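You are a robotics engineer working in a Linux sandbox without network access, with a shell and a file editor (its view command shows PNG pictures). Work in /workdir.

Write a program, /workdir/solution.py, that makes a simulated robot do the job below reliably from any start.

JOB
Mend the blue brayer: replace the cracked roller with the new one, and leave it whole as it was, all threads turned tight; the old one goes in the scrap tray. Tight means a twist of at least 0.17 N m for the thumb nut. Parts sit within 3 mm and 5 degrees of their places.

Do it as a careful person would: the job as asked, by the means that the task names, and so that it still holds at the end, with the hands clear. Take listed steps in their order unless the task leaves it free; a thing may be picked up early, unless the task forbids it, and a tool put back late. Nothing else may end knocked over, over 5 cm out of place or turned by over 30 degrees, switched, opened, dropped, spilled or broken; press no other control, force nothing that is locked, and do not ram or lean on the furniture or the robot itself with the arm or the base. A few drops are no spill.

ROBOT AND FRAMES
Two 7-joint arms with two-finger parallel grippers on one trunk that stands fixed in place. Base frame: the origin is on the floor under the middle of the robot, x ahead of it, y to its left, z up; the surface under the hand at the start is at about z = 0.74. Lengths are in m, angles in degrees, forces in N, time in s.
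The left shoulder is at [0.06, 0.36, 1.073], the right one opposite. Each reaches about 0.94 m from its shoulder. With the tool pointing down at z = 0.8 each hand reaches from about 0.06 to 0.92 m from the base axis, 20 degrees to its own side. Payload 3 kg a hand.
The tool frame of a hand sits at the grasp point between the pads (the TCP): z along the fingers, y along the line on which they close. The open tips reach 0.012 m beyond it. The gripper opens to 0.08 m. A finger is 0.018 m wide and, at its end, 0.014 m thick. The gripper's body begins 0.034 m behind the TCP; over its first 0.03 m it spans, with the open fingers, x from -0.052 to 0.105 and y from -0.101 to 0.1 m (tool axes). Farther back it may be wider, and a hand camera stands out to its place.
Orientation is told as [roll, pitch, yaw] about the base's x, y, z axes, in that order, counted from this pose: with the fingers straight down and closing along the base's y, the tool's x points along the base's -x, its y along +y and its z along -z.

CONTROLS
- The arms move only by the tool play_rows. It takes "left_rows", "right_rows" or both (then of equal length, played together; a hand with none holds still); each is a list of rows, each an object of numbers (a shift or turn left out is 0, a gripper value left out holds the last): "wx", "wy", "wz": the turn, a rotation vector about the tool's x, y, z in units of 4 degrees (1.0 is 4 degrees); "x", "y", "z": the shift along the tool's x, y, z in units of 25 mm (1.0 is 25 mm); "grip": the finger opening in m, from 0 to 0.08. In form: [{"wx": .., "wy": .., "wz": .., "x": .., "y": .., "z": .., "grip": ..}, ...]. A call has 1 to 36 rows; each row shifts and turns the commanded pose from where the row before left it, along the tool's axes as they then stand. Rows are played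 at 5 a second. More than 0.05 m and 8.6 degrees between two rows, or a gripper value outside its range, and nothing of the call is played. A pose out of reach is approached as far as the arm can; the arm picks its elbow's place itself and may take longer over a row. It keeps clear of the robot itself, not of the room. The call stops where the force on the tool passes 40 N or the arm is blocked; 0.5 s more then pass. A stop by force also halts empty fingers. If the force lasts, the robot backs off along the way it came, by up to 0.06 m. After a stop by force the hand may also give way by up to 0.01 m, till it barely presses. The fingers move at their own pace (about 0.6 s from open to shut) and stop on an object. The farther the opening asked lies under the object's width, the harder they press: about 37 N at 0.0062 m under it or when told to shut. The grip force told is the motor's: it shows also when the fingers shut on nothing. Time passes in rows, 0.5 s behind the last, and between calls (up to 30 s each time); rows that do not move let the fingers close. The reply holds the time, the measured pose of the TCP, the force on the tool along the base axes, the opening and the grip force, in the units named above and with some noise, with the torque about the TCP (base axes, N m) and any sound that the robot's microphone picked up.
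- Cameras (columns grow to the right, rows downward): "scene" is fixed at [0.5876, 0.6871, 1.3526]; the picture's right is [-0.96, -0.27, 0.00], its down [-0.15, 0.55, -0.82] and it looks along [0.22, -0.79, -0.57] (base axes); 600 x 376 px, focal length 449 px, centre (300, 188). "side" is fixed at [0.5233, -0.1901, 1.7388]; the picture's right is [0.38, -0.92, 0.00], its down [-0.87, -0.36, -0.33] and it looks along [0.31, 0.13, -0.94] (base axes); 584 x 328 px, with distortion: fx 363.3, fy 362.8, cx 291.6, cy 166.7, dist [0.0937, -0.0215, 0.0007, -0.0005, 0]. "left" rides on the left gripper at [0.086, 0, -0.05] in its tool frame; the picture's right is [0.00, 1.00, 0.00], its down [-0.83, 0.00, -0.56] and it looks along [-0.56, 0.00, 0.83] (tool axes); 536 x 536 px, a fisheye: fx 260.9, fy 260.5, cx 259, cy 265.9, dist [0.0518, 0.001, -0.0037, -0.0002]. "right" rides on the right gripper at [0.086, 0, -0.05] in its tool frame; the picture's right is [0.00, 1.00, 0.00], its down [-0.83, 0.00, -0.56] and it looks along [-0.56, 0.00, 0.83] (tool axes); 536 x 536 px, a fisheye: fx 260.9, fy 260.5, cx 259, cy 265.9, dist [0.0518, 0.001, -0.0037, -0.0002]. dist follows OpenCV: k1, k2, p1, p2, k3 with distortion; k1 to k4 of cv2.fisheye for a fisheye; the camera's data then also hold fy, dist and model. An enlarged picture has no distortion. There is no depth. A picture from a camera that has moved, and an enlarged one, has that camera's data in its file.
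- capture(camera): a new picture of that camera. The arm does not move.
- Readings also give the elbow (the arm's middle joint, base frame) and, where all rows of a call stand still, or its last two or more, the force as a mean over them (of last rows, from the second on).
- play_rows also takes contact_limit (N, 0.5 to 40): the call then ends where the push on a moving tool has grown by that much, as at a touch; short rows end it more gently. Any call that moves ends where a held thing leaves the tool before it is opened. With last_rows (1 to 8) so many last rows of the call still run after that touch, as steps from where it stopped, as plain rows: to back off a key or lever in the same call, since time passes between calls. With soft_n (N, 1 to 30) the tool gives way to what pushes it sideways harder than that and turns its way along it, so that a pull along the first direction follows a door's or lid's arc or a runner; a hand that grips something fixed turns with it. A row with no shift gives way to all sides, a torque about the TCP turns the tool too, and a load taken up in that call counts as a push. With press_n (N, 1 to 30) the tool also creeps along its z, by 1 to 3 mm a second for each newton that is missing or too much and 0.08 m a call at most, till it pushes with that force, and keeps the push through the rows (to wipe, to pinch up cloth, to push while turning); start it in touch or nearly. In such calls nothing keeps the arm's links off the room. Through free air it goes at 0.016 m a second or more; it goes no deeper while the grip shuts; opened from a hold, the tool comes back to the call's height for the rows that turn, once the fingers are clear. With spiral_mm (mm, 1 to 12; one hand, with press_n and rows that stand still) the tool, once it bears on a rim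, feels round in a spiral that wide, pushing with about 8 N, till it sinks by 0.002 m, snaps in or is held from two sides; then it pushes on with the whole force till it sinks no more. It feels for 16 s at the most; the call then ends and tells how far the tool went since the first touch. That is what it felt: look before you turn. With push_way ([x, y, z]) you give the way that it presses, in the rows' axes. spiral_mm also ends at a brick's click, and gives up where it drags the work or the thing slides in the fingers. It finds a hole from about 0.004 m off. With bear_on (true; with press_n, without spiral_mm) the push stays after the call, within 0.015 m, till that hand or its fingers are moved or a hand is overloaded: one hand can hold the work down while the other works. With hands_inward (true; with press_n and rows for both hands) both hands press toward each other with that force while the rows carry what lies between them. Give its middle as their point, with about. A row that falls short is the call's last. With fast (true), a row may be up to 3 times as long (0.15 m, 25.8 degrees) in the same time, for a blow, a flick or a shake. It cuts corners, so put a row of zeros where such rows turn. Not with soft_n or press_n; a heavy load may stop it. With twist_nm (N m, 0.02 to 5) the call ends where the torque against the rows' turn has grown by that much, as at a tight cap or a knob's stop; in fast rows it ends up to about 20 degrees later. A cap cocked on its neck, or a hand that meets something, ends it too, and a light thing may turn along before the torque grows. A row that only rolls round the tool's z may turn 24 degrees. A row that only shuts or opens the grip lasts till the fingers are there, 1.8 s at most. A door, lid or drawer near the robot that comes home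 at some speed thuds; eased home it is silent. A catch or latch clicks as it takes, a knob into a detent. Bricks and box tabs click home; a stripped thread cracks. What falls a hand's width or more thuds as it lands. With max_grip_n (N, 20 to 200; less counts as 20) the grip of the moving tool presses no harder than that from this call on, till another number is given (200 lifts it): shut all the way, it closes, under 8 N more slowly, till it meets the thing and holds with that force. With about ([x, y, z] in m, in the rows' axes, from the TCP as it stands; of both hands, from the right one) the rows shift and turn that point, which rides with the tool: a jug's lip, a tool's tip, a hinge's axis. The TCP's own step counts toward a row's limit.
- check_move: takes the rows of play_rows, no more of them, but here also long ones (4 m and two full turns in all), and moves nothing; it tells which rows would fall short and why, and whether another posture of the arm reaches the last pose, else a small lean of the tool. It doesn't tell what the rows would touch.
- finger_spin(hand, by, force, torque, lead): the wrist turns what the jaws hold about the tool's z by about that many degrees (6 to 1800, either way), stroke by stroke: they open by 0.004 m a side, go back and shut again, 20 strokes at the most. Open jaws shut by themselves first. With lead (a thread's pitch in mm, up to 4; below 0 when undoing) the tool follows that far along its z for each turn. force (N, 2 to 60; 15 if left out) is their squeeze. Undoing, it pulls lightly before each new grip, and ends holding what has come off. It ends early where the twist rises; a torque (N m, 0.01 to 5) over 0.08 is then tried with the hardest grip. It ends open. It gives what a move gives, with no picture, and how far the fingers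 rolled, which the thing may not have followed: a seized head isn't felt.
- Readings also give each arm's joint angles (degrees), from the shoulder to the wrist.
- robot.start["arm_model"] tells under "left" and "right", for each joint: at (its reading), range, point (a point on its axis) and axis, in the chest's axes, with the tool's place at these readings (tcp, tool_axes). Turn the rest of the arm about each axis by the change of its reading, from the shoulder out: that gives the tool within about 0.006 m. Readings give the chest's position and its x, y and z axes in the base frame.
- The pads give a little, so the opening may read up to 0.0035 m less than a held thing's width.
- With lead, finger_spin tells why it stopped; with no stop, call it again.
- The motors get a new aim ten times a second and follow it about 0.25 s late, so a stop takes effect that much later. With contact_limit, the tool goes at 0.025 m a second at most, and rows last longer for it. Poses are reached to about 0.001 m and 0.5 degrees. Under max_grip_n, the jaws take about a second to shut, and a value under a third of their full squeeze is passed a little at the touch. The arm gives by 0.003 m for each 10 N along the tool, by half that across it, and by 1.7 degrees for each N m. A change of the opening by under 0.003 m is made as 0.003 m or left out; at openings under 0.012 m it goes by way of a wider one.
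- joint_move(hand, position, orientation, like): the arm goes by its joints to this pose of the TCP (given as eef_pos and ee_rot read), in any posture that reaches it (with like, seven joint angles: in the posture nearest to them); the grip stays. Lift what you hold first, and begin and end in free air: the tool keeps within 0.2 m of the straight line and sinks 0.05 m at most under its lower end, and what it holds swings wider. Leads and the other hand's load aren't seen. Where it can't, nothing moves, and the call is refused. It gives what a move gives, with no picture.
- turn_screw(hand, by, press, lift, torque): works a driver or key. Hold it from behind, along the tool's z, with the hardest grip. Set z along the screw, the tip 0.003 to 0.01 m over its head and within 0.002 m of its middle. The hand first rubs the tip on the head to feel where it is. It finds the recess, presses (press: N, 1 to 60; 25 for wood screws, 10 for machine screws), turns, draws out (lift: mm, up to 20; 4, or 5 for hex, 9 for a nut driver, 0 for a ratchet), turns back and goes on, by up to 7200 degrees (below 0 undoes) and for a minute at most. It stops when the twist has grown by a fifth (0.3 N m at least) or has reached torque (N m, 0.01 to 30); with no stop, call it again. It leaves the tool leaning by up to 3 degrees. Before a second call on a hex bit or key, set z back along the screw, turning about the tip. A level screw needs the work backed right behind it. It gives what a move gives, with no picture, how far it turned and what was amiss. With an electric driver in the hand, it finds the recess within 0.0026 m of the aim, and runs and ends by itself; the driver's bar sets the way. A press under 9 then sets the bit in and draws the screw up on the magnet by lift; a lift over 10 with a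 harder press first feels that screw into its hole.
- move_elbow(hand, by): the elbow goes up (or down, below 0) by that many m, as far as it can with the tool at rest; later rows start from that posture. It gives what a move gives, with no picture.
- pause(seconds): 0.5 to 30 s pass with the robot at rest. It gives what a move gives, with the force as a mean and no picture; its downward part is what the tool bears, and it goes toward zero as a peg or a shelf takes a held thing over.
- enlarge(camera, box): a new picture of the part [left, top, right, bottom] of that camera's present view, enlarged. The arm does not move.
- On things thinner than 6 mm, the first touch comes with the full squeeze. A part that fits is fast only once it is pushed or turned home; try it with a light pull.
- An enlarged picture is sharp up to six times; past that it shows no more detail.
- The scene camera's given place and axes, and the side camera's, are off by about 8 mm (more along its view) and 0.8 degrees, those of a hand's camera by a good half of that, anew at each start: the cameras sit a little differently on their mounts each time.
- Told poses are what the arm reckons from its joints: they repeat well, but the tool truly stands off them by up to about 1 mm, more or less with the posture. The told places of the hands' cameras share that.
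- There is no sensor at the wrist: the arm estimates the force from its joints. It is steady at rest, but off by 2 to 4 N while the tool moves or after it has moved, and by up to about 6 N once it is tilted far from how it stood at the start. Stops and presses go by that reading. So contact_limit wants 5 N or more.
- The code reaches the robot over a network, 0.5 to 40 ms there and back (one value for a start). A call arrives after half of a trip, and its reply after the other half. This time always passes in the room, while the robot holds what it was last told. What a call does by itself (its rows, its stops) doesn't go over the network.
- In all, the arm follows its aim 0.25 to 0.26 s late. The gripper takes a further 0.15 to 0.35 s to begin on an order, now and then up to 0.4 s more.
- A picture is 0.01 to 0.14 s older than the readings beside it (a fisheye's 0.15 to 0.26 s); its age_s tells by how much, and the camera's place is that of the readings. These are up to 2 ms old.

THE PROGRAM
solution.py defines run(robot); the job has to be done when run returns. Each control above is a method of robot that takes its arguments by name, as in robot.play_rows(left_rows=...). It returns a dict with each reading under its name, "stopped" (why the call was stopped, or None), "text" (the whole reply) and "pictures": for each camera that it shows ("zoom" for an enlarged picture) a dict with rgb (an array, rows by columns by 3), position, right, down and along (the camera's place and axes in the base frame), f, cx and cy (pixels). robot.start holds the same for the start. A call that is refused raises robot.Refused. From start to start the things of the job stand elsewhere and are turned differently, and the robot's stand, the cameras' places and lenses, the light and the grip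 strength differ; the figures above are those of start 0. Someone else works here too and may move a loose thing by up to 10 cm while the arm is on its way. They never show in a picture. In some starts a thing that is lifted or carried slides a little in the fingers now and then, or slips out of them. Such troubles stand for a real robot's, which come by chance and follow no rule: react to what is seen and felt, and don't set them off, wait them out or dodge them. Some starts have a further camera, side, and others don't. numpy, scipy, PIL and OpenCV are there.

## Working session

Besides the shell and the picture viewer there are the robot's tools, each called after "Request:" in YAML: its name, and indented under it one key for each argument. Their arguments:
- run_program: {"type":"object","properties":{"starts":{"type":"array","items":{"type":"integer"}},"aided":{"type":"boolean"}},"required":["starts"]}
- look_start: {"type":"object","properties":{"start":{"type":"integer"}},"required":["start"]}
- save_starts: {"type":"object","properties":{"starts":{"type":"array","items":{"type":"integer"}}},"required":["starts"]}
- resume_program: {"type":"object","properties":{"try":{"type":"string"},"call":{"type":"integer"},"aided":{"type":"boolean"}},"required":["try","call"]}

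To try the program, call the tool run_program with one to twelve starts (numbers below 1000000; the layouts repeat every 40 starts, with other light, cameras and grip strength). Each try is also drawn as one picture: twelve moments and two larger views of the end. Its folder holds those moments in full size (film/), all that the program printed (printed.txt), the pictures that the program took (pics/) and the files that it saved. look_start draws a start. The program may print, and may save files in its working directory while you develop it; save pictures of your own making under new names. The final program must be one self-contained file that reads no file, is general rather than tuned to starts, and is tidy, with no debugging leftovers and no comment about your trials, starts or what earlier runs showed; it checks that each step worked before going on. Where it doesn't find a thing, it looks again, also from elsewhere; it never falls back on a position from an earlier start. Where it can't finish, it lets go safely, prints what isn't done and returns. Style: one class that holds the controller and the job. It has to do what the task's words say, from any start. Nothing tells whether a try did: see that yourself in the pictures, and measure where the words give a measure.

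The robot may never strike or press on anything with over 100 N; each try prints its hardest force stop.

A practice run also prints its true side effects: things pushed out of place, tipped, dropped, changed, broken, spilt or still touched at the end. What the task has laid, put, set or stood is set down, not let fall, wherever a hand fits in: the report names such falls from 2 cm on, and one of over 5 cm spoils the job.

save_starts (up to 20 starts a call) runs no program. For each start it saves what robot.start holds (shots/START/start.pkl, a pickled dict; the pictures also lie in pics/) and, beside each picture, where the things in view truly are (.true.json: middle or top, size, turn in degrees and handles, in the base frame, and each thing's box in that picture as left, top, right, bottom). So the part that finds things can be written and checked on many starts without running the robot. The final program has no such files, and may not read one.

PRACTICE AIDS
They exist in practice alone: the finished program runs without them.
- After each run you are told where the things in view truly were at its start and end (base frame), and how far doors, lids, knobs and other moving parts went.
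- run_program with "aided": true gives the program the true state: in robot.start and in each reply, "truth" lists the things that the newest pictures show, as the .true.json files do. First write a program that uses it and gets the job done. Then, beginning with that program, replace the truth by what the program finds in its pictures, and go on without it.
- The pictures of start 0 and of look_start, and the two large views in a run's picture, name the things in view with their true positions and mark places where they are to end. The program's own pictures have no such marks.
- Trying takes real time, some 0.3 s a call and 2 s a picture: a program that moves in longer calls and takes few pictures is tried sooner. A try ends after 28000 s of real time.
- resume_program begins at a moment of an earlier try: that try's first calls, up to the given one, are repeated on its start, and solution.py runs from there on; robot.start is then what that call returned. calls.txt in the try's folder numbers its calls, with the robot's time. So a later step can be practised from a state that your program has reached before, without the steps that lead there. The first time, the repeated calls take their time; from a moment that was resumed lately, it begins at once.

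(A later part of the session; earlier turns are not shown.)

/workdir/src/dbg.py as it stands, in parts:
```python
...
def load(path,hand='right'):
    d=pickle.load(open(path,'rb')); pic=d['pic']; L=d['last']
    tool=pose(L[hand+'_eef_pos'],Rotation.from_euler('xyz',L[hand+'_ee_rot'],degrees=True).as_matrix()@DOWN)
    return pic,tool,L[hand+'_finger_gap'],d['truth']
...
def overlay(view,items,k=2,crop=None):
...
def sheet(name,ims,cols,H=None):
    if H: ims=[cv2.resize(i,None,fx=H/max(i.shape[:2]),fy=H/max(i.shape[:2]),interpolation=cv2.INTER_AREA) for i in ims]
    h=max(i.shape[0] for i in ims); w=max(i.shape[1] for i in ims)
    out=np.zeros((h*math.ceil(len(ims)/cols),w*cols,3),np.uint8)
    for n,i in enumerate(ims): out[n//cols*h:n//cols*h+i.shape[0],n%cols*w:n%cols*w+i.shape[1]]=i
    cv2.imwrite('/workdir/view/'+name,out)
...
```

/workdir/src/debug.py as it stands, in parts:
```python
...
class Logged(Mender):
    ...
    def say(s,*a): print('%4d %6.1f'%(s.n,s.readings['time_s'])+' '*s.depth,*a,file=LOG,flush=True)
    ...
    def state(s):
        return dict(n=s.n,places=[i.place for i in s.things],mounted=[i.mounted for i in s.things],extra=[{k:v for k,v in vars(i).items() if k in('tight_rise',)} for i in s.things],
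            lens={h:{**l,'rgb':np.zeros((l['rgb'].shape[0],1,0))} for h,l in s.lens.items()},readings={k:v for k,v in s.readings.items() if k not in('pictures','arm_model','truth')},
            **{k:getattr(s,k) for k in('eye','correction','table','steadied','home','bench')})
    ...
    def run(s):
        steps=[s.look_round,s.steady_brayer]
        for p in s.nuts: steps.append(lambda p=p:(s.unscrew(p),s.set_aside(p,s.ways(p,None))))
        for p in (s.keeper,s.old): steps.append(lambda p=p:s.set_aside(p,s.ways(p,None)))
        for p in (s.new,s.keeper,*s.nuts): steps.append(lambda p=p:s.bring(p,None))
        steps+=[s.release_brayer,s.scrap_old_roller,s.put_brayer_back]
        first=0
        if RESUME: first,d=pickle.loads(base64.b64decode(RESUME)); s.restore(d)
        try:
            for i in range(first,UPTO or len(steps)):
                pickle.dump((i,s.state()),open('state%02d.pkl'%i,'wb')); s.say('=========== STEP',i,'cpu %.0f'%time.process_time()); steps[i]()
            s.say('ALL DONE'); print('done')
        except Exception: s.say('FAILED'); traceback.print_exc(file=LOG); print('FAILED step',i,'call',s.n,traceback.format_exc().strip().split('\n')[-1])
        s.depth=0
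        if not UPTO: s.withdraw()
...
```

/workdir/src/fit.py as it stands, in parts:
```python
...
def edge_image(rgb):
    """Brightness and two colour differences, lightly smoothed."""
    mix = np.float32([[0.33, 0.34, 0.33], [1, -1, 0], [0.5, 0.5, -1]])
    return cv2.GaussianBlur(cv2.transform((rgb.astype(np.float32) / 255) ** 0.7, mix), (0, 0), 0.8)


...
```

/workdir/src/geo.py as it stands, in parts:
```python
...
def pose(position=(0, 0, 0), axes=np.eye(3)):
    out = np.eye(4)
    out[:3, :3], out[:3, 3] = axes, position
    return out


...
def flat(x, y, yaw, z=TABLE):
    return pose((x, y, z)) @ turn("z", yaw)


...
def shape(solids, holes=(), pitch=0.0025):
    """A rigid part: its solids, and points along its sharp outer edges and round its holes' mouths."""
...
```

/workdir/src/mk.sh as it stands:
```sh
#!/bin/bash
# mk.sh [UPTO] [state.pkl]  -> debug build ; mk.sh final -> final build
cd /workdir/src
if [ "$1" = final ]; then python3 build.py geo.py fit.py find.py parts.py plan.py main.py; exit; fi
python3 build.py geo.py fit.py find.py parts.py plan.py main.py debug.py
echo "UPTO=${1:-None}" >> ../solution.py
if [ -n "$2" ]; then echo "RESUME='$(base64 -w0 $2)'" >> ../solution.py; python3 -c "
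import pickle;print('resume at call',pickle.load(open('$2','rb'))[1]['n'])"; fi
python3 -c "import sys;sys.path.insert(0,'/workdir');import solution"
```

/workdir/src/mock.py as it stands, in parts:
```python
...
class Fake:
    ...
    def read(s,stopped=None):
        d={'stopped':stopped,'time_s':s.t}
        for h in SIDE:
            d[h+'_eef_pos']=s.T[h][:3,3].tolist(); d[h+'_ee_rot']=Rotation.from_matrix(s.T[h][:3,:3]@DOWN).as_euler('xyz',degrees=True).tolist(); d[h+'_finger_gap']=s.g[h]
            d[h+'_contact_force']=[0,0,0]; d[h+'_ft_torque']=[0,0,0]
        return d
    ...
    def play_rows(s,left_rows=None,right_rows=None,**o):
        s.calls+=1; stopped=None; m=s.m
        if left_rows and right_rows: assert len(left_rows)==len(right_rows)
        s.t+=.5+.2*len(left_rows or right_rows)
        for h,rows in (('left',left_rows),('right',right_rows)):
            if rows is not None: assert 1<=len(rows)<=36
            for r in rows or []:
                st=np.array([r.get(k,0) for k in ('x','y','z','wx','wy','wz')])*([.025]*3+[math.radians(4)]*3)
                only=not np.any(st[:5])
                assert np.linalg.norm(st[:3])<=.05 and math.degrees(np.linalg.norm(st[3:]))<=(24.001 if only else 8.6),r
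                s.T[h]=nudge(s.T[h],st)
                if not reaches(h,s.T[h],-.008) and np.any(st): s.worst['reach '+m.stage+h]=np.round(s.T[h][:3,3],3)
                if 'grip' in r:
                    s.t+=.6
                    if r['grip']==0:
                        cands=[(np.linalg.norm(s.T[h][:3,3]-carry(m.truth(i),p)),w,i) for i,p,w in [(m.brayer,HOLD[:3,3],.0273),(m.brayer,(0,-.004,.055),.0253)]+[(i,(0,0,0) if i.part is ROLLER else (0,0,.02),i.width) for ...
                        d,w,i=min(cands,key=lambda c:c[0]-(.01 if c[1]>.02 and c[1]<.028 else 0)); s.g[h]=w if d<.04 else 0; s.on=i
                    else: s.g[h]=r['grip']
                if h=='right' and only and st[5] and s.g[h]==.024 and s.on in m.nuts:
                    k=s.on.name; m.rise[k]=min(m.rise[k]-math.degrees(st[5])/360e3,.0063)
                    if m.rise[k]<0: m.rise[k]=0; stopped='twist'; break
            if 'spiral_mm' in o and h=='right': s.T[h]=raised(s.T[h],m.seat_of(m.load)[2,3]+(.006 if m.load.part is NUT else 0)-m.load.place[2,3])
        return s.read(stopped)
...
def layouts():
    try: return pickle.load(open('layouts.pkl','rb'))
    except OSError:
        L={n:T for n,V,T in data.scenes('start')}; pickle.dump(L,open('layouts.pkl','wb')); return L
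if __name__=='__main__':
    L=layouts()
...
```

```bash
cd /workdir/src; sed -i 's/if d<.04 else 0/if d<.05 else 0/' mock.py
python3 - <<'E'
import pickle
from mock import *
L=layouts()
for n,(x,y,yaw) in {12:(.999,.054,-91),18:(1.076,-.149,-96),21:(1.085,.08,-106),6:(.985,-.052,-95)}.items(): L[n]['board']=flat(x,y,yaw+90)@pose((-.0965,0,0))
for n in L:
    if 'cradle' not in L[n]: L[n]['cradle']=flat(L[n]['tray'][0,3],L[n]['tray'][1,3]-.54,0)
pickle.dump(L,open('layouts.pkl','wb'))
E
export OMP_NUM_THREADS=1 OPENBLAS_NUM_THREADS=1; (timeout 550 python3 mock.py $(seq 0 19) > m0.txt 2>&1 &  timeout 550 python3 mock.py $(seq 20 39) > m1.txt 2>&1; wait); cat m0.txt m1.txt | sed 's/The brayer is mended.*/OK/; s/r:near[^|]*r:crack\(([^)]*)\) r:new r([^)]*) r:keepe([^)]*)/..\1../; s/Not done.*//' | awk '/^==/{printf "%s", $0; next}{print}'
```

```text
== 0 B(0.78,-0.12,-17) N(0.94,-0.28,-37) front 0.62 OK    r:new r(0.76,-0.46,172) r:braye(0.72,-0.13,-8) ..(0.86,-0.18,-53).. r:crack(0.73,0.08,-179) l:crack(0.81,0.20,2) r:braye(0.78,-0.12,-17) | t 805 calls 336 cpu [0.1, 0.9, 1.3, 0.5, 0.0, 1.9, 0.0, 0.0] {}
== 1 B(0.66,0.10,-29) N(0.69,-0.12,13) front 0.52 OK    r:braye(0.63,0.10,-7) ..(0.75,0.03,82).. l:crack(0.71,0.35,3) r:braye(0.66,0.10,-30) | t 750 calls 310 cpu [0.1, 0.8, 1.3, 0.6, 0.0, 0.5, 0.0, 0.0] {}
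== 2 B(0.63,-0.17,-5) N(0.82,-0.10,105) front 0.52 OK    r:new r(0.78,-0.18,-53) r:braye(0.62,-0.18,-8) r:new r(0.76,-0.18,-53) ..(0.85,-0.28,81).. r:crack(0.71,0.15,-177) r:braye(0.63,-0.17,-5) | t 791 calls 333 cpu [0.1, 1.3, 1.5, 0.6, 0.0, 0.4, 0.0, 0.0] {}
== 3 B(0.76,-0.06,-53) N(0.81,-0.37,105) front 0.62 Stopped: no hand can get at the cracked roller.     r:braye(0.72,-0.08,7) ..(0.86,-0.13,97).. | t 710 calls 285 cpu [0.1, 0.5, 1.4, 0.7, 0.0, 0.0] {}
== 4 B(0.71,-0.15,4) N(0.75,-0.28,-21) front 0.52 OK    r:braye(0.67,-0.10,-8) ..(0.58,-0.28,81).. l:crack(0.71,0.15,3) r:braye(0.71,-0.15,4) | t 755 calls 310 cpu [0.1, 2.5, 1.2, 0.6, 0.0, 0.8, 0.0, 0.0] {}
== 5 B(0.73,-0.00,-23) N(0.69,-0.17,162) front 0.57 OK    r:new r(0.63,-0.22,81) r:braye(0.69,0.00,-8) ..(0.81,-0.09,36).. r:crack(0.68,-0.13,0) l:crack(0.76,0.25,3) r:braye(0.73,-0.00,-23) | t 791 calls 335 cpu [0.1, 5.3, 1.2, 0.5, 0.0, 1.5, 0.0, 0.0] {}
== 6 B(0.62,-0.15,1) N(0.78,-0.20,-131) front 0.52 OK    l:braye(0.62,-0.15,-8) ..(0.84,-0.36,81).. r:crack(0.69,0.05,0) l:crack(0.71,0.20,3) l:braye(0.62,-0.15,1) | t 768 calls 322 cpu [0.1, 0.8, 1.8, 0.5, 0.0, 1.2, 0.0, 0.0] {}
== 7 B(0.78,-0.05,9) N(0.86,-0.26,61) front 0.57 OK    r:braye(0.72,-0.08,8) ..(0.63,-0.24,98).. l:crack(0.76,0.25,2) r:braye(0.78,-0.05,8) | t 752 calls 310 cpu [0.1, 0.6, 1.0, 0.6, 0.0, 0.5, 0.0, 0.0] {}
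== 8 B(0.77,0.02,46) N(0.77,-0.23,119) front 0.52 OK    l:braye(0.69,-0.01,0) ..(0.61,-0.27,45).. r:crack(0.63,-0.13,0) l:crack(0.71,0.25,2) l:braye(0.77,0.02,45) | t 770 calls 323 cpu [0.1, 0.9, 1.2, 0.5, 0.0, 1.2, 0.0, 0.0] {}
== 9 B(0.71,-0.15,-59) N(0.79,-0.39,0) front 0.57 OK    r:braye(0.71,-0.16,16) ..(0.83,-0.24,60).. r:crack(0.75,0.03,0) l:crack(0.76,0.15,3) r:braye(0.71,-0.15,-59) | t 777 calls 324 cpu [0.1, 0.6, 1.5, 0.6, 0.0, 1.3, 0.0, 0.0] {}
== 10 B(0.69,-0.09,48) N(0.71,-0.28,15) front 0.52 OK    l:braye(0.69,-0.08,7) ..(0.61,-0.19,-37).. l:crack(0.71,0.15,3) l:braye(0.69,-0.09,48) | t 759 calls 309 cpu [0.1, 0.8, 1.3, 0.5, 0.0, 1.1, 0.0, 0.0] {}
== 11 B(0.69,-0.11,40) N(0.84,0.09,-111) front 0.52 OK    l:new r(0.58,-0.12,-82) r:braye(0.69,-0.11,8) ..(0.84,-0.25,-82).. r:crack(0.70,0.09,-179) l:crack(0.71,0.25,3) r:braye(0.69,-0.11,41) | t 823 calls 338 cpu [0.1, 1.2, 1.6, 0.6, 0.0, 1.6, 0.0, 0.0] {}
== 12 B(0.71,-0.09,-19) N(0.83,-0.22,-4) front 0.57 OK    r:braye(0.70,-0.11,15) ..(0.87,-0.43,60).. r:crack(0.75,0.08,0) l:crack(0.76,0.20,3) r:braye(0.71,-0.09,-19) | t 781 calls 323 cpu [0.1, 0.9, 1.7, 0.5, 0.0, 1.3, 0.0, 0.0] {}
== 13 B(0.72,0.01,-27) N(0.71,-0.30,98) front 0.52 OK    r:new r(0.72,-0.40,-8) r:braye(0.69,0.00,-8) ..(0.58,-0.13,81).. l:crack(0.71,0.25,3) r:braye(0.72,0.01,-26) | t 777 calls 322 cpu [0.1, 2.0, 1.0, 0.5, 0.0, 0.6, 0.0, 0.0] {}
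== 14 B(0.75,-0.01,-7) N(0.57,-0.08,89) front 0.52 OK    r:braye(0.70,-0.03,0) ..(0.58,-0.30,89).. l:crack(0.71,0.30,2) r:braye(0.75,-0.01,-6) | t 762 calls 310 cpu [0.1, 0.7, 1.5, 0.5, 0.0, 0.5, 0.0, 0.0] {}
== 15 B(0.74,-0.03,0) N(0.77,-0.17,-161) front 0.52 OK    r:braye(0.68,-0.01,0) ..(0.58,-0.15,89).. l:crack(0.71,0.25,3) r:braye(0.74,-0.03,0) | t 753 calls 310 cpu [0.1, 1.0, 1.0, 0.5, 0.0, 0.6, 0.0, 0.0] {}
== 16 B(0.75,0.05,-64) N(0.76,-0.11,-1) front 0.57 Stopped: there is no room to mend the brayer.      | t 53 calls 21 cpu [0.1, 0.0] {}
== 17 B(0.69,-0.01,-15) N(0.64,-0.16,-38) front 0.57 Stopped: no hand can get at the cracked roller.     l:braye(0.68,0.00,15) ..(0.83,-0.03,105).. | t 725 calls 284 cpu [0.1, 0.7, 1.5, 0.6, 0.0, 0.0] {}
== 18 B(0.70,-0.19,6) N(0.88,-0.07,52) front 0.62 Stopped: the new roller would not go where it belongs.     r:new r(0.86,-0.19,135) r:braye(0.70,-0.19,0) r:new r(0.86,-0.19,-45) r:near (0.67,-0.37,0) r:far t(0.71,-0.43,0) r:keepe(0.73,-0.49,0) r:crack(0.88,-0.48,44) r:new r(0.86,-0.19,134) r:new r(0.86,-0.19,134) r:new r(0.86,-0.19,134) r:new r(0.86,-0.19,134) r:new r(0.86,-0.19,134) r:new r(0.86,-0.19,134) | t 491 calls 231 cpu [0.1, 1.5, 1.4, 0.0, 0.0] {}
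== 19 B(0.64,-0.00,-34) N(0.80,-0.24,-33) front 0.52 OK    r:braye(0.64,0.00,15) ..(0.63,-0.21,15).. l:crack(0.71,0.30,3) r:braye(0.64,-0.00,-34) | t 755 calls 310 cpu [0.1, 0.7, 1.0, 0.6, 0.0, 0.5, 0.0, 0.0] {}
== 20 B(0.78,-0.13,31) N(0.90,-0.33,-19) front 0.62 OK    r:new r(0.74,-0.33,15) r:braye(0.74,-0.13,15) ..(0.86,-0.16,-74).. r:crack(0.73,0.08,180) l:crack(0.81,0.20,2) r:braye(0.78,-0.13,30) | t 794 calls 336 cpu [0.1, 0.6, 2.1, 0.4, 0.0, 1.7, 0.0, 0.0] {}
== 21 B(0.79,0.11,42) N(0.77,-0.06,161) front 0.62 Stopped: the cracked roller would not go where it belongs.     r:new r(0.76,-0.31,0) l:braye(0.70,-0.03,0) ..(0.88,-0.34,44).. r:crack(0.68,-0.19,90) r:crack(0.68,-0.19,90) r:crack(0.68,-0.19,90) r:crack(0.68,-0.19,89) r:crack(0.68,-0.19,89) r:crack(0.68,-0.19,90) | t 814 calls 360 cpu [0.1, 2.9, 1.6, 0.5, 0.0, 0.0] {}
== 22 B(0.74,-0.01,31) N(0.65,-0.21,-89) front 0.57 Stopped: there is no room to lay the cracked roller down.     l:braye(0.70,-0.04,16) ..(0.84,-0.07,106).. | t 716 calls 284 cpu [0.1, 0.6, 1.6, 0.6, 0.0, 0.0] {}
== 23 B(0.64,-0.14,-34) N(0.87,-0.15,92) front 0.52 OK    r:braye(0.62,-0.14,-8) ..(0.85,-0.28,-53).. r:crack(0.71,0.20,-177) r:braye(0.64,-0.14,-34) | t 752 calls 309 cpu [0.1, 0.7, 1.4, 0.5, 0.0, 0.3, 0.0, 0.0] {}
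== 24 B(0.66,-0.16,-29) N(0.60,-0.29,-8) front 0.52 OK    r:braye(0.66,-0.16,16) ..(0.82,-0.22,61).. r:crack(0.71,0.15,3) r:braye(0.66,-0.16,-30) | t 760 calls 310 cpu [0.1, 0.8, 1.6, 0.7, 0.0, 0.4, 0.0, 0.0] {}
== 25 B(0.73,-0.10,-22) N(0.58,-0.27,-74) front 0.52 OK    r:braye(0.73,-0.10,-8) ..(0.84,-0.19,81).. r:crack(0.71,0.15,2) r:braye(0.73,-0.10,-21) | t 759 calls 309 cpu [0.1, 0.7, 1.4, 0.6, 0.0, 0.8, 0.0, 0.0] {}
== 26 B(0.73,-0.18,19) N(0.86,-0.21,-91) front 0.57 Stopped: there is no room to lay the keeper plate down.     r:new r(0.74,-0.52,153) r:near (0.63,-0.22,-11) r:far t(0.66,-0.30,19) | t 350 calls 124 cpu [0.1, 1.2, 0.0, 0.0] {}
== 27 B(0.70,-0.02,-38) N(0.62,-0.18,15) front 0.52 OK    r:braye(0.64,0.02,-8) ..(0.76,0.00,81).. l:crack(0.75,0.06,-45) l:crack(0.71,0.25,3) r:braye(0.70,-0.02,-38) | t 763 calls 320 cpu [0.1, 1.4, 1.2, 0.5, 0.0, 2.4, 0.0, 0.0] {}
== 28 B(0.76,0.01,5) N(0.78,-0.13,3) front 0.57 OK    l:braye(0.66,0.03,8) ..(0.63,-0.25,98).. l:crack(0.76,0.30,3) l:braye(0.76,0.01,4) | t 753 calls 308 cpu [0.1, 1.1, 1.4, 0.5, 0.0, 0.5, 0.0, 0.0] {}
== 29 B(0.69,-0.02,1) N(0.82,0.09,-96) front 0.57 Stopped: no hand can get at the cracked roller.     l:new r(0.65,-0.18,-119) l:braye(0.69,-0.02,16) ..(0.83,-0.06,105).. | t 731 calls 296 cpu [0.1, 1.1, 1.4, 0.6, 0.0, 0.0] {}
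== 30 B(0.73,-0.10,-21) N(0.74,-0.23,179) front 0.57 OK    r:braye(0.70,-0.03,-7) ..(0.84,-0.09,-52).. r:crack(0.68,-0.15,0) l:crack(0.76,0.20,3) r:braye(0.73,-0.10,-20) | t 785 calls 323 cpu [0.1, 1.4, 1.3, 0.5, 0.0, 2.6, 0.0, 0.0] {}
== 31 B(0.75,-0.23,10) N(0.75,-0.34,1) front 0.52 OK    r:braye(0.72,-0.11,8) ..(0.58,-0.22,98).. l:crack(0.71,0.15,3) r:braye(0.75,-0.23,11) | t 756 calls 310 cpu [0.1, 2.5, 1.0, 0.5, 0.0, 0.7, 0.0, 0.0] {}
== 32 B(0.66,-0.08,-13) N(0.77,-0.27,-9) front 0.52 OK    r:braye(0.66,-0.08,-8) ..(0.78,-0.10,82).. r:crack(0.72,0.12,0) l:crack(0.71,0.25,3) r:braye(0.66,-0.08,-13) | t 770 calls 324 cpu [0.1, 0.7, 1.2, 0.5, 0.0, 1.1, 0.0, 0.0] {}
== 33 B(0.73,-0.10,25) N(0.80,-0.31,124) front 0.57 OK    r:braye(0.71,-0.10,-8) ..(0.86,-0.13,-53).. r:crack(0.71,0.11,179) l:crack(0.76,0.25,3) r:braye(0.73,-0.10,25) | t 780 calls 324 cpu [0.1, 0.7, 1.3, 0.5, 0.0, 1.7, 0.0, 0.0] {}
== 34 B(0.66,-0.00,10) N(0.64,-0.35,-109) front 0.52 Stopped: no hand can get at the new roller.      | t 53 calls 21 cpu [0.1, 0.0] {}
== 35 B(0.76,-0.03,42) N(0.68,-0.19,171) front 0.57 Stopped: there is no room to lay the cracked roller down.     r:new r(0.65,-0.19,60) r:braye(0.70,-0.04,16) ..(0.84,-0.07,106).. | t 735 calls 296 cpu [0.1, 4.3, 1.4, 0.6, 0.0, 0.0] {}
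== 36 B(0.77,-0.05,37) N(0.68,-0.21,-9) front 0.57 Stopped: the cracked roller would not be set aside.     r:new r(0.66,-0.22,60) r:braye(0.70,-0.05,16) r:near (0.62,-0.15,15) r:far t(0.77,-0.15,-43) r:keepe(0.71,-0.46,16) | t 386 calls 154 cpu [0.1, 4.3, 0.0, 0.0] {}
== 37 B(0.69,0.07,-9) N(0.81,-0.14,63) front 0.57 Stopped: no hand can get at the new roller.      | t 53 calls 21 cpu [0.1, 0.0] {}
== 38 B(0.67,0.02,-40) N(0.72,-0.20,78) front 0.52 OK    r:braye(0.65,0.02,-8) ..(0.78,-0.03,81).. r:crack(0.78,0.08,0) l:crack(0.71,0.25,3) r:braye(0.67,0.02,-40) | t 778 calls 324 cpu [0.1, 0.8, 1.3, 0.5, 0.0, 1.6, 0.0, 0.0] {}
== 39 B(0.75,0.05,-9) N(0.80,-0.33,-131) front 0.57 OK    l:braye(0.70,-0.03,-7) ..(0.63,-0.25,82).. l:crack(0.76,0.30,2) l:braye(0.75,0.05,-8) | t 749 calls 309 cpu [0.1, 0.7, 1.0, 0.5, 0.0, 0.4, 0.0, 0.0] {}
```

```bash
cd /workdir/src; python3 - <<'E'
s=open('debug.py').read()
s=s.replace("            s.say('ALL DONE')","            pickle.dump((i+1,s.state()),open('state%02d.pkl'%(i+1),'wb')); s.say('ALL DONE')")
open('debug.py','w').write(s)
E
./mk.sh 1
```

```text
(no output)
```

Request:
run_program:
  starts: [83,87,93,113,114,117,118,119,89,96,100,111]
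  aided: true

```text
start 83: the program ran to its end; ended at 81 s after 48 calls; force stops 0; side effects: none; picture: runs/025_start83/film.png
truly, at the start (base frame, m): brayer frame middle [0.79, -0.031, 0.766], turned -54.0 degrees; new roller middle [0.812, -0.368, 0.768], turned 105.0 degrees; keeper plate middle [0.738, -0.069, 0.786], turned -54.0 degrees; thumb nut middle [0.727, -0.015, 0.789], turned -54.0 degrees; thumb nut middle [0.785, -0.096, 0.789], turned -54.0 degrees; cracked roller middle [0.722, -0.08, 0.77], turned -54.0 degrees; scrap top [0.81, 0.2, 0.744], turned -87.0 degrees; roller cradle middle [0.816, -0.386, 0.758], turned 1.0 degrees
truly, at the end (base frame, m): brayer frame middle [0.79, -0.031, 0.766], turned -54.0 degrees; new roller middle [0.812, -0.368, 0.768], turned 105.0 degrees; keeper plate middle [0.738, -0.069, 0.786], turned -54.0 degrees; thumb nut middle [0.727, -0.015, 0.789], turned -54.0 degrees; thumb nut middle [0.785, -0.096, 0.789], turned -54.0 degrees; cracked roller middle [0.722, -0.08, 0.77], turned -54.0 degrees; scrap top [0.81, 0.2, 0.744], turned -87.0 degrees; roller cradle middle [0.816, -0.386, 0.758], turned 1.0 degrees; leaflet middle [1.077, -0.155, 0.873], turned -104.0 degrees
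done

start 87: the program ran to its end; ended at 78 s after 47 calls; force stops 0; side effects: none; picture: runs/025_start87/film.png
truly, at the start (base frame, m): brayer frame middle [0.771, -0.013, 0.766], turned 9.0 degrees; new roller middle [0.861, -0.261, 0.767], turned 61.0 degrees; keeper plate middle [0.78, -0.076, 0.786], turned 9.0 degrees; thumb nut middle [0.728, -0.062, 0.789], turned 9.0 degrees; thumb nut middle [0.826, -0.046, 0.789], turned 9.0 degrees; cracked roller middle [0.783, -0.096, 0.77], turned 9.0 degrees; scrap top [0.76, 0.25, 0.744], turned -87.0 degrees; roller cradle middle [0.823, -0.32, 0.758], turned -26.0 degrees; scrap tray middle [0.76, 0.25, 0.755], turned -87.0 degrees
truly, at the end (base frame, m): brayer frame middle [0.771, -0.013, 0.766], turned 9.0 degrees; new roller middle [0.861, -0.261, 0.767], turned 61.0 degrees; keeper plate middle [0.78, -0.076, 0.786], turned 9.0 degrees; thumb nut middle [0.728, -0.062, 0.789], turned 9.0 degrees; thumb nut middle [0.826, -0.046, 0.789], turned 9.0 degrees; cracked roller middle [0.783, -0.096, 0.77], turned 9.0 degrees; scrap top [0.76, 0.25, 0.744], turned -87.0 degrees; roller cradle middle [0.823, -0.32, 0.758], turned -26.0 degrees; scrap tray middle [0.76, 0.25, 0.755], turned -87.0 degrees; leaflet middle [1.083, -0.042, 0.873], turned -78.0 degrees
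done

start 93: the program ran to its end; ended at 78 s after 47 calls; force stops 0; side effects: none; picture: runs/025_start93/film.png
truly, at the start (base frame, m): brayer frame middle [0.736, 0.05, 0.766], turned -27.0 degrees; new roller middle [0.708, -0.3, 0.768], turned 98.0 degrees; keeper plate middle [0.706, -0.008, 0.786], turned -27.0 degrees; thumb nut middle [0.672, 0.035, 0.789], turned -27.0 degrees; thumb nut middle [0.761, -0.011, 0.789], turned -27.0 degrees; cracked roller middle [0.697, -0.025, 0.77], turned -27.0 degrees; scrap top [0.71, 0.25, 0.744], turned -87.0 degrees; roller cradle middle [0.733, -0.278, 0.758], turned 5.0 degrees; scrap tray middle [0.71, 0.25, 0.755], turned -87.0 degrees
truly, at the end (base frame, m): brayer frame middle [0.736, 0.05, 0.766], turned -27.0 degrees; new roller middle [0.708, -0.3, 0.768], turned 98.0 degrees; keeper plate middle [0.706, -0.008, 0.786], turned -27.0 degrees; thumb nut middle [0.672, 0.035, 0.789], turned -27.0 degrees; thumb nut middle [0.761, -0.011, 0.789], turned -27.0 degrees; cracked roller middle [0.697, -0.025, 0.77], turned -27.0 degrees; scrap top [0.71, 0.25, 0.744], turned -87.0 degrees; roller cradle middle [0.733, -0.278, 0.758], turned 5.0 degrees; scrap tray middle [0.71, 0.25, 0.755], turned -87.0 degrees
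done

start 113: the program ran to its end; ended at 80 s after 47 calls; force stops 0; side effects: none; picture: runs/025_start113/film.png
truly, at the start (base frame, m): brayer frame middle [0.711, -0.066, 0.766], turned 25.0 degrees; new roller middle [0.798, -0.308, 0.768], turned 124.0 degrees; keeper plate middle [0.738, -0.125, 0.786], turned 25.0 degrees; thumb nut middle [0.683, -0.125, 0.789], turned 25.0 degrees; thumb nut middle [0.774, -0.083, 0.789], turned 25.0 degrees; cracked roller middle [0.746, -0.142, 0.77], turned 25.0 degrees; scrap top [0.76, 0.25, 0.744], turned -87.0 degrees; roller cradle middle [0.806, -0.3, 0.758], turned 8.0 degrees; scrap tray middle [0.76, 0.25, 0.755], turned -87.0 degrees
truly, at the end (base frame, m): brayer frame middle [0.711, -0.066, 0.766], turned 25.0 degrees; new roller middle [0.798, -0.308, 0.768], turned 124.0 degrees; keeper plate middle [0.738, -0.125, 0.786], turned 25.0 degrees; thumb nut middle [0.683, -0.125, 0.789], turned 25.0 degrees; thumb nut middle [0.774, -0.083, 0.789], turned 25.0 degrees; cracked roller middle [0.746, -0.142, 0.77], turned 25.0 degrees; scrap top [0.76, 0.25, 0.744], turned -87.0 degrees; roller cradle middle [0.806, -0.3, 0.758], turned 8.0 degrees; leaflet middle [1.059, -0.138, 0.873], turned -104.0 degrees; scrap tray middle [0.76, 0.25, 0.755], turned -87.0 degrees
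done

start 114: the program ran to its end; ended at 77 s after 48 calls; force stops 0; side effects: none; picture: runs/025_start114/film.png
truly, at the start (base frame, m): brayer frame middle [0.655, 0.037, 0.766], turned 11.0 degrees; new roller middle [0.638, -0.348, 0.768], turned -109.0 degrees; keeper plate middle [0.668, -0.026, 0.786], turned 11.0 degrees; thumb nut middle [0.614, -0.014, 0.789], turned 11.0 degrees; thumb nut middle [0.712, 0.006, 0.789], turned 11.0 degrees; cracked roller middle [0.671, -0.045, 0.77], turned 11.0 degrees; scrap top [0.71, 0.25, 0.744], turned -87.0 degrees; roller cradle middle [0.63, -0.318, 0.758], turned -14.0 degrees; scrap tray middle [0.71, 0.25, 0.755], turned -87.0 degrees
truly, at the end (base frame, m): brayer frame middle [0.655, 0.037, 0.766], turned 11.0 degrees; new roller middle [0.638, -0.348, 0.768], turned -109.0 degrees; keeper plate middle [0.668, -0.026, 0.786], turned 11.0 degrees; thumb nut middle [0.614, -0.014, 0.789], turned 11.0 degrees; thumb nut middle [0.712, 0.006, 0.789], turned 11.0 degrees; cracked roller middle [0.671, -0.045, 0.77], turned 11.0 degrees; scrap top [0.71, 0.25, 0.744], turned -87.0 degrees; roller cradle middle [0.63, -0.318, 0.758], turned -14.0 degrees; leaflet middle [0.952, 0.007, 0.873], turned -92.0 degrees; scrap tray middle [0.71, 0.25, 0.755], turned -87.0 degrees
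done

start 117: the program ran to its end; ended at 80 s after 47 calls; force stops 0; side effects: none; picture: runs/025_start117/film.png
truly, at the start (base frame, m): brayer frame middle [0.699, 0.109, 0.766], turned -10.0 degrees; new roller middle [0.813, -0.146, 0.768], turned 63.0 degrees; keeper plate middle [0.688, 0.045, 0.786], turned -10.0 degrees; thumb nut middle [0.642, 0.076, 0.789], turned -10.0 degrees; thumb nut middle [0.741, 0.059, 0.789], turned -10.0 degrees; cracked roller middle [0.684, 0.026, 0.77], turned -10.0 degrees; scrap top [0.76, 0.35, 0.744], turned -87.0 degrees; scrap tray middle [0.76, 0.35, 0.755], turned -87.0 degrees; roller cradle middle [0.834, -0.165, 0.758], turned -26.0 degrees
truly, at the end (base frame, m): brayer frame middle [0.699, 0.109, 0.766], turned -10.0 degrees; new roller middle [0.813, -0.146, 0.768], turned 63.0 degrees; keeper plate middle [0.688, 0.045, 0.786], turned -10.0 degrees; thumb nut middle [0.642, 0.076, 0.789], turned -10.0 degrees; thumb nut middle [0.741, 0.059, 0.789], turned -10.0 degrees; cracked roller middle [0.684, 0.026, 0.77], turned -10.0 degrees; scrap top [0.76, 0.35, 0.744], turned -87.0 degrees; roller cradle middle [0.834, -0.165, 0.758], turned -26.0 degrees; scrap tray middle [0.76, 0.35, 0.755], turned -87.0 degrees
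done

start 118: the program ran to its end; ended at 78 s after 47 calls; force stops 0; side effects: none; picture: runs/025_start118/film.png
truly, at the start (base frame, m): brayer frame middle [0.701, 0.051, 0.766], turned -40.0 degrees; new roller middle [0.722, -0.204, 0.768], turned 78.0 degrees; keeper plate middle [0.659, 0.001, 0.786], turned -40.0 degrees; thumb nut middle [0.635, 0.051, 0.789], turned -40.0 degrees; thumb nut middle [0.712, -0.014, 0.789], turned -40.0 degrees; cracked roller middle [0.647, -0.013, 0.77], turned -40.0 degrees; scrap top [0.71, 0.25, 0.744], turned -87.0 degrees; scrap tray middle [0.71, 0.25, 0.755], turned -87.0 degrees; roller cradle middle [0.725, -0.181, 0.758], turned -33.0 degrees
truly, at the end (base frame, m): brayer frame middle [0.701, 0.051, 0.766], turned -40.0 degrees; new roller middle [0.722, -0.204, 0.768], turned 78.0 degrees; keeper plate middle [0.659, 0.001, 0.786], turned -40.0 degrees; thumb nut middle [0.635, 0.051, 0.789], turned -40.0 degrees; thumb nut middle [0.712, -0.014, 0.789], turned -40.0 degrees; cracked roller middle [0.647, -0.013, 0.77], turned -40.0 degrees; scrap top [0.71, 0.25, 0.744], turned -87.0 degrees; roller cradle middle [0.725, -0.181, 0.758], turned -33.0 degrees; scrap tray middle [0.71, 0.25, 0.755], turned -87.0 degrees; leaflet middle [1.035, -0.03, 0.873], turned -106.0 degrees
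done

start 119: the program ran to its end; ended at 79 s after 49 calls; force stops 0; side effects: none; picture: runs/025_start119/film.png
truly, at the start (base frame, m): brayer frame middle [0.756, 0.087, 0.766], turned -9.0 degrees; new roller middle [0.797, -0.327, 0.768], turned -131.0 degrees; keeper plate middle [0.745, 0.023, 0.786], turned -9.0 degrees; thumb nut middle [0.699, 0.054, 0.789], turned -9.0 degrees; thumb nut middle [0.798, 0.037, 0.789], turned -9.0 degrees; cracked roller middle [0.742, 0.004, 0.77], turned -9.0 degrees; scrap top [0.76, 0.3, 0.744], turned -87.0 degrees; roller cradle middle [0.795, -0.276, 0.758], turned 8.0 degrees; scrap tray middle [0.76, 0.3, 0.755], turned -87.0 degrees
truly, at the end (base frame, m): brayer frame middle [0.756, 0.087, 0.766], turned -9.0 degrees; new roller middle [0.797, -0.327, 0.768], turned -131.0 degrees; keeper plate middle [0.745, 0.023, 0.786], turned -9.0 degrees; thumb nut middle [0.699, 0.054, 0.789], turned -9.0 degrees; thumb nut middle [0.798, 0.037, 0.789], turned -9.0 degrees; cracked roller middle [0.742, 0.004, 0.77], turned -9.0 degrees; scrap top [0.76, 0.3, 0.744], turned -87.0 degrees; roller cradle middle [0.795, -0.276, 0.758], turned 8.0 degrees; scrap tray middle [0.76, 0.3, 0.755], turned -87.0 degrees; leaflet middle [1.051, 0.023, 0.873], turned -111.0 degrees
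done

start 89: the program ran to its end; ended at 80 s after 48 calls; force stops 0; side effects: none; picture: runs/025_start89/film.png
truly, at the start (base frame, m): brayer frame middle [0.746, -0.133, 0.766], turned -59.0 degrees; new roller middle [0.788, -0.389, 0.77], turned 0.0 degrees; keeper plate middle [0.691, -0.166, 0.786], turned -59.0 degrees; thumb nut middle [0.685, -0.112, 0.789], turned -59.0 degrees; thumb nut middle [0.736, -0.198, 0.789], turned -59.0 degrees; cracked roller middle [0.674, -0.176, 0.77], turned -59.0 degrees; scrap top [0.76, 0.15, 0.744], turned -87.0 degrees; scrap tray middle [0.76, 0.15, 0.755], turned -87.0 degrees
truly, at the end (base frame, m): brayer frame middle [0.746, -0.133, 0.766], turned -59.0 degrees; new roller middle [0.788, -0.389, 0.77], turned 0.0 degrees; keeper plate middle [0.691, -0.166, 0.786], turned -59.0 degrees; thumb nut middle [0.685, -0.112, 0.789], turned -59.0 degrees; thumb nut middle [0.736, -0.198, 0.789], turned -59.0 degrees; cracked roller middle [0.674, -0.176, 0.77], turned -59.0 degrees; scrap top [0.76, 0.15, 0.744], turned -87.0 degrees; roller cradle middle [0.788, -0.429, 0.758], turned 0.0 degrees; leaflet middle [1.048, -0.249, 0.873], turned -96.0 degrees; scrap tray middle [0.76, 0.15, 0.755], turned -87.0 degrees
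done

start 96: the program ran to its end; ended at 78 s after 48 calls; force stops 0; side effects: none; picture: runs/025_start96/film.png
truly, at the start (base frame, m): brayer frame middle [0.791, 0.069, 0.766], turned -64.0 degrees; new roller middle [0.763, -0.113, 0.77], turned -1.0 degrees; keeper plate middle [0.732, 0.041, 0.786], turned -64.0 degrees; thumb nut middle [0.731, 0.096, 0.789], turned -64.0 degrees; thumb nut middle [0.774, 0.005, 0.789], turned -64.0 degrees; cracked roller middle [0.715, 0.032, 0.77], turned -64.0 degrees; scrap top [0.76, 0.3, 0.744], turned -87.0 degrees; roller cradle middle [0.762, -0.153, 0.758], turned -1.0 degrees; scrap tray middle [0.76, 0.3, 0.755], turned -87.0 degrees
truly, at the end (base frame, m): brayer frame middle [0.791, 0.069, 0.766], turned -64.0 degrees; new roller middle [0.763, -0.113, 0.77], turned -1.0 degrees; keeper plate middle [0.732, 0.041, 0.786], turned -64.0 degrees; thumb nut middle [0.731, 0.096, 0.789], turned -64.0 degrees; thumb nut middle [0.774, 0.005, 0.789], turned -64.0 degrees; cracked roller middle [0.715, 0.032, 0.77], turned -64.0 degrees; scrap top [0.76, 0.3, 0.744], turned -87.0 degrees; roller cradle middle [0.762, -0.153, 0.758], turned -1.0 degrees; scrap tray middle [0.76, 0.3, 0.755], turned -87.0 degrees
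done

start 100: the program ran to its end; ended at 80 s after 47 calls; force stops 0; side effects: none; picture: runs/025_start100/film.png
truly, at the start (base frame, m): brayer frame middle [0.76, -0.094, 0.766], turned 31.0 degrees; new roller middle [0.899, -0.327, 0.77], turned -19.0 degrees; keeper plate middle [0.793, -0.15, 0.786], turned 31.0 degrees; thumb nut middle [0.739, -0.156, 0.789], turned 31.0 degrees; thumb nut middle [0.825, -0.105, 0.789], turned 31.0 degrees; cracked roller middle [0.803, -0.166, 0.77], turned 31.0 degrees; scrap top [0.81, 0.2, 0.744], turned -87.0 degrees; scrap tray middle [0.81, 0.2, 0.755], turned -87.0 degrees; roller cradle middle [0.886, -0.365, 0.758], turned -19.0 degrees
truly, at the end (base frame, m): brayer frame middle [0.76, -0.094, 0.766], turned 31.0 degrees; new roller middle [0.899, -0.327, 0.77], turned -19.0 degrees; keeper plate middle [0.793, -0.15, 0.786], turned 31.0 degrees; thumb nut middle [0.739, -0.156, 0.789], turned 31.0 degrees; thumb nut middle [0.825, -0.105, 0.789], turned 31.0 degrees; cracked roller middle [0.803, -0.166, 0.77], turned 31.0 degrees; scrap top [0.81, 0.2, 0.744], turned -87.0 degrees; roller cradle middle [0.886, -0.365, 0.758], turned -19.0 degrees; leaflet middle [1.094, -0.063, 0.873], turned -87.0 degrees
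done

start 111: the program ran to its end; ended at 80 s after 47 calls; force stops 0; side effects: none; picture: runs/025_start111/film.png
truly, at the start (base frame, m): brayer frame middle [0.737, -0.188, 0.766], turned 11.0 degrees; new roller middle [0.753, -0.344, 0.77], turned 1.0 degrees; keeper plate middle [0.75, -0.252, 0.786], turned 11.0 degrees; thumb nut middle [0.696, -0.239, 0.789], turned 11.0 degrees; thumb nut middle [0.794, -0.22, 0.789], turned 11.0 degrees; cracked roller middle [0.753, -0.271, 0.77], turned 11.0 degrees; scrap top [0.71, 0.15, 0.744], turned -87.0 degrees; scrap tray middle [0.71, 0.15, 0.755], turned -87.0 degrees; roller cradle middle [0.754, -0.384, 0.758], turned 1.0 degrees
truly, at the end (base frame, m): brayer frame middle [0.737, -0.188, 0.766], turned 11.0 degrees; new roller middle [0.753, -0.344, 0.77], turned 1.0 degrees; keeper plate middle [0.75, -0.252, 0.786], turned 11.0 degrees; thumb nut middle [0.696, -0.239, 0.789], turned 11.0 degrees; thumb nut middle [0.794, -0.22, 0.789], turned 11.0 degrees; cracked roller middle [0.753, -0.271, 0.77], turned 11.0 degrees; scrap top [0.71, 0.15, 0.744], turned -87.0 degrees; roller cradle middle [0.754, -0.384, 0.758], turned 1.0 degrees; leaflet middle [0.999, -0.085, 0.873], turned -84.0 degrees; scrap tray middle [0.71, 0.15, 0.755], turned -87.0 degrees
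done
```

```bash
cd /workdir/runs; for d in 025_start*; do echo $d $(grep -h "False" $d/log.txt | cut -c1-90); grep -h "spot.*\(new roller\|cradle\)" $d/log.txt | sed 's/.*spot right//; s/True \[[^]]*\]//; s/cpu//' | tr '\n' '|' | tr -s ' '; echo; done
cd ../src; cat > vw.py <<'E'
"""vw.py out.png cols size files... : overlays of saved views"""
import sys,glob,pickle
from dbg import *
def views_of(f):
    d=pickle.load(open(f,'rb')); out=[]
    for v in d['views']:
        rgb=cv2.imdecode(v['jpg'],1); out.append(SimpleNamespace(lens={**v['lens'],'rgb':rgb},rgb=rgb,image=edge_image(rgb),camera=v['camera'],screens=v['screens'],fingers=v['fingers']))
    return d,out
if __name__=='__main__':
    ims=[]
    for f in sys.argv[4:]:
        d,V=views_of(f)
        for v in V:
            im=overlay(v,[(d['part'],d['place'])] if d['place'] is not None else [],k=2 if int(sys.argv[3])>450 else 1)
            cv2.putText(im,f.split('start')[-1][:-4]+' %.2f'%max([x[-1] for x in d['fits']]+[0]),(5,20*im.shape[0]//500),0,im.shape[0]/900,(255,0,255),1+im.shape[0]//800); ims.append(im)
    sheet(sys.argv[1],ims,int(sys.argv[2]),int(sys.argv[3]))
E
python3 vw.py a.png 4 400 ../runs/025_start*/v*newroller_match.pkl
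```

```text
025_start100
 new roller [ -0. 0.3 160.3] err[ 0.5 -2. 0. ] yaw 160.3/-19.0 tilt 0 0.8 [0.61, 0.59]| roller cradle [ 0. -0. 159.7] err[-1.5 -1.7 -0. ] yaw 159.7/-19.0 tilt 0 2.7 [0.57, 0.56]|
025_start111
 new roller [ 0.1 -0.5 1.8] err[ 2.3 -0.3 0.9] yaw 1.8/1.0 tilt 0 0.7 [0.72]| roller cradle [0. 0. 1.6] err[ 2.2 -0.4 -0. ] yaw 1.6/1.0 tilt 0 2.5 [0.57, 0.57]|
025_start113
 new roller [ 0. 0.2 123.6] err[-2.4 -2.8 0.4] yaw 123.6/124.0 tilt 0 0.8 [0.68]| roller cradle [-0. 0. 7.7] err[-1.1 -2.7 -0. ] yaw 7.7/8.0 tilt 0 2.5 [0.66]|
025_start114
 new roller [ 0. 0.1 71. ] err[ 0.1 0.7 -0.8] yaw 71.0/-109.0 tilt 0 0.7 [0.71]| roller cradle [ -0. -0. 165.3] err[ 0.4 0.8 -0. ] yaw 165.3/-14.0 tilt 0 2.1 [0.72]|
025_start117
 new roller [-0. -1.2 64.3] err[ 1.9 1.3 -3.5] yaw 64.3/63.0 tilt 0 0.7 [0.47, 0.45]| roller cradle [ 0. -0. 154.3] err[-0.6 -0. -0. ] yaw 154.3/-26.0 tilt 0 2.3 [0.64]|
025_start118
 new roller [ 0. 0.1 78.3] err[-0.1 -0.6 0.1] yaw 78.3/78.0 tilt 0 0.8 [0.7]| roller cradle [ 0. -0. 146.9] err[-0. -0.5 -0. ] yaw 146.9/-33.0 tilt 0 2.6 [0.67]|
025_start119
 new roller [ 0. -0.3 48.7] err[-0.5 -0.9 0.9] yaw 48.7/-131.0 tilt 0 0.8 [0.66]| roller cradle [-0. -0. 8.] err[-0.2 -1.8 -0. ] yaw 8.0/8.0 tilt 0 2.3 [0.71]|
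025_start83
 new roller [ 0. 0. 105.3] err[0.6 0.9 0.2] yaw 105.3/105.0 tilt 0 0.9 [0.77]| roller cradle [ -0. -0. -178.4] err[ 0.2 -0.5 -0. ] yaw -178.4/1.0 tilt 0 2.5 [0.58, 0.59]|
025_start87
 new roller [-0.4 5.9 60.8] err[ 1. -1.3 0.4] yaw 60.8/61.0 tilt 6 0.7 [0.72]| roller cradle [ -0. 0. 153.8] err[-0.2 -1.3 -0. ] yaw 153.8/-26.0 tilt 0 2.3 [0.66]|
025_start89
 new roller [-0. -0.7 0.5] err[ 0.7 -1.1 0. ] yaw 0.5/0.0 tilt 0 0.7 [0.73]| roller cradle [ -0. 0. -179.7] err[ 0.3 -1.4 -0. ] yaw -179.7/0.0 tilt 0 2.5 [0.52, 0.54]|
025_start93
 new roller [ 0. -0. 98.3] err[ 1.1 -1.5 0.2] yaw 98.3/98.0 tilt 0 0.5 [0.73]| roller cradle [0. 0. 4.9] err[ 0.9 -1.1 -0. ] yaw 4.9/5.0 tilt 0 2.4 [0.71]|
025_start96
 new roller [ 0. -0.3 -0.6] err[ 0.2 -0. 0.7] yaw -0.6/-1.0 tilt 0 0.7 [0.71]| roller cradle [ -0. 0. 179.5] err[ 0.8 -0.1 -0. ] yaw 179.5/-1.0 tilt 0 2.2 [0.67]|
```

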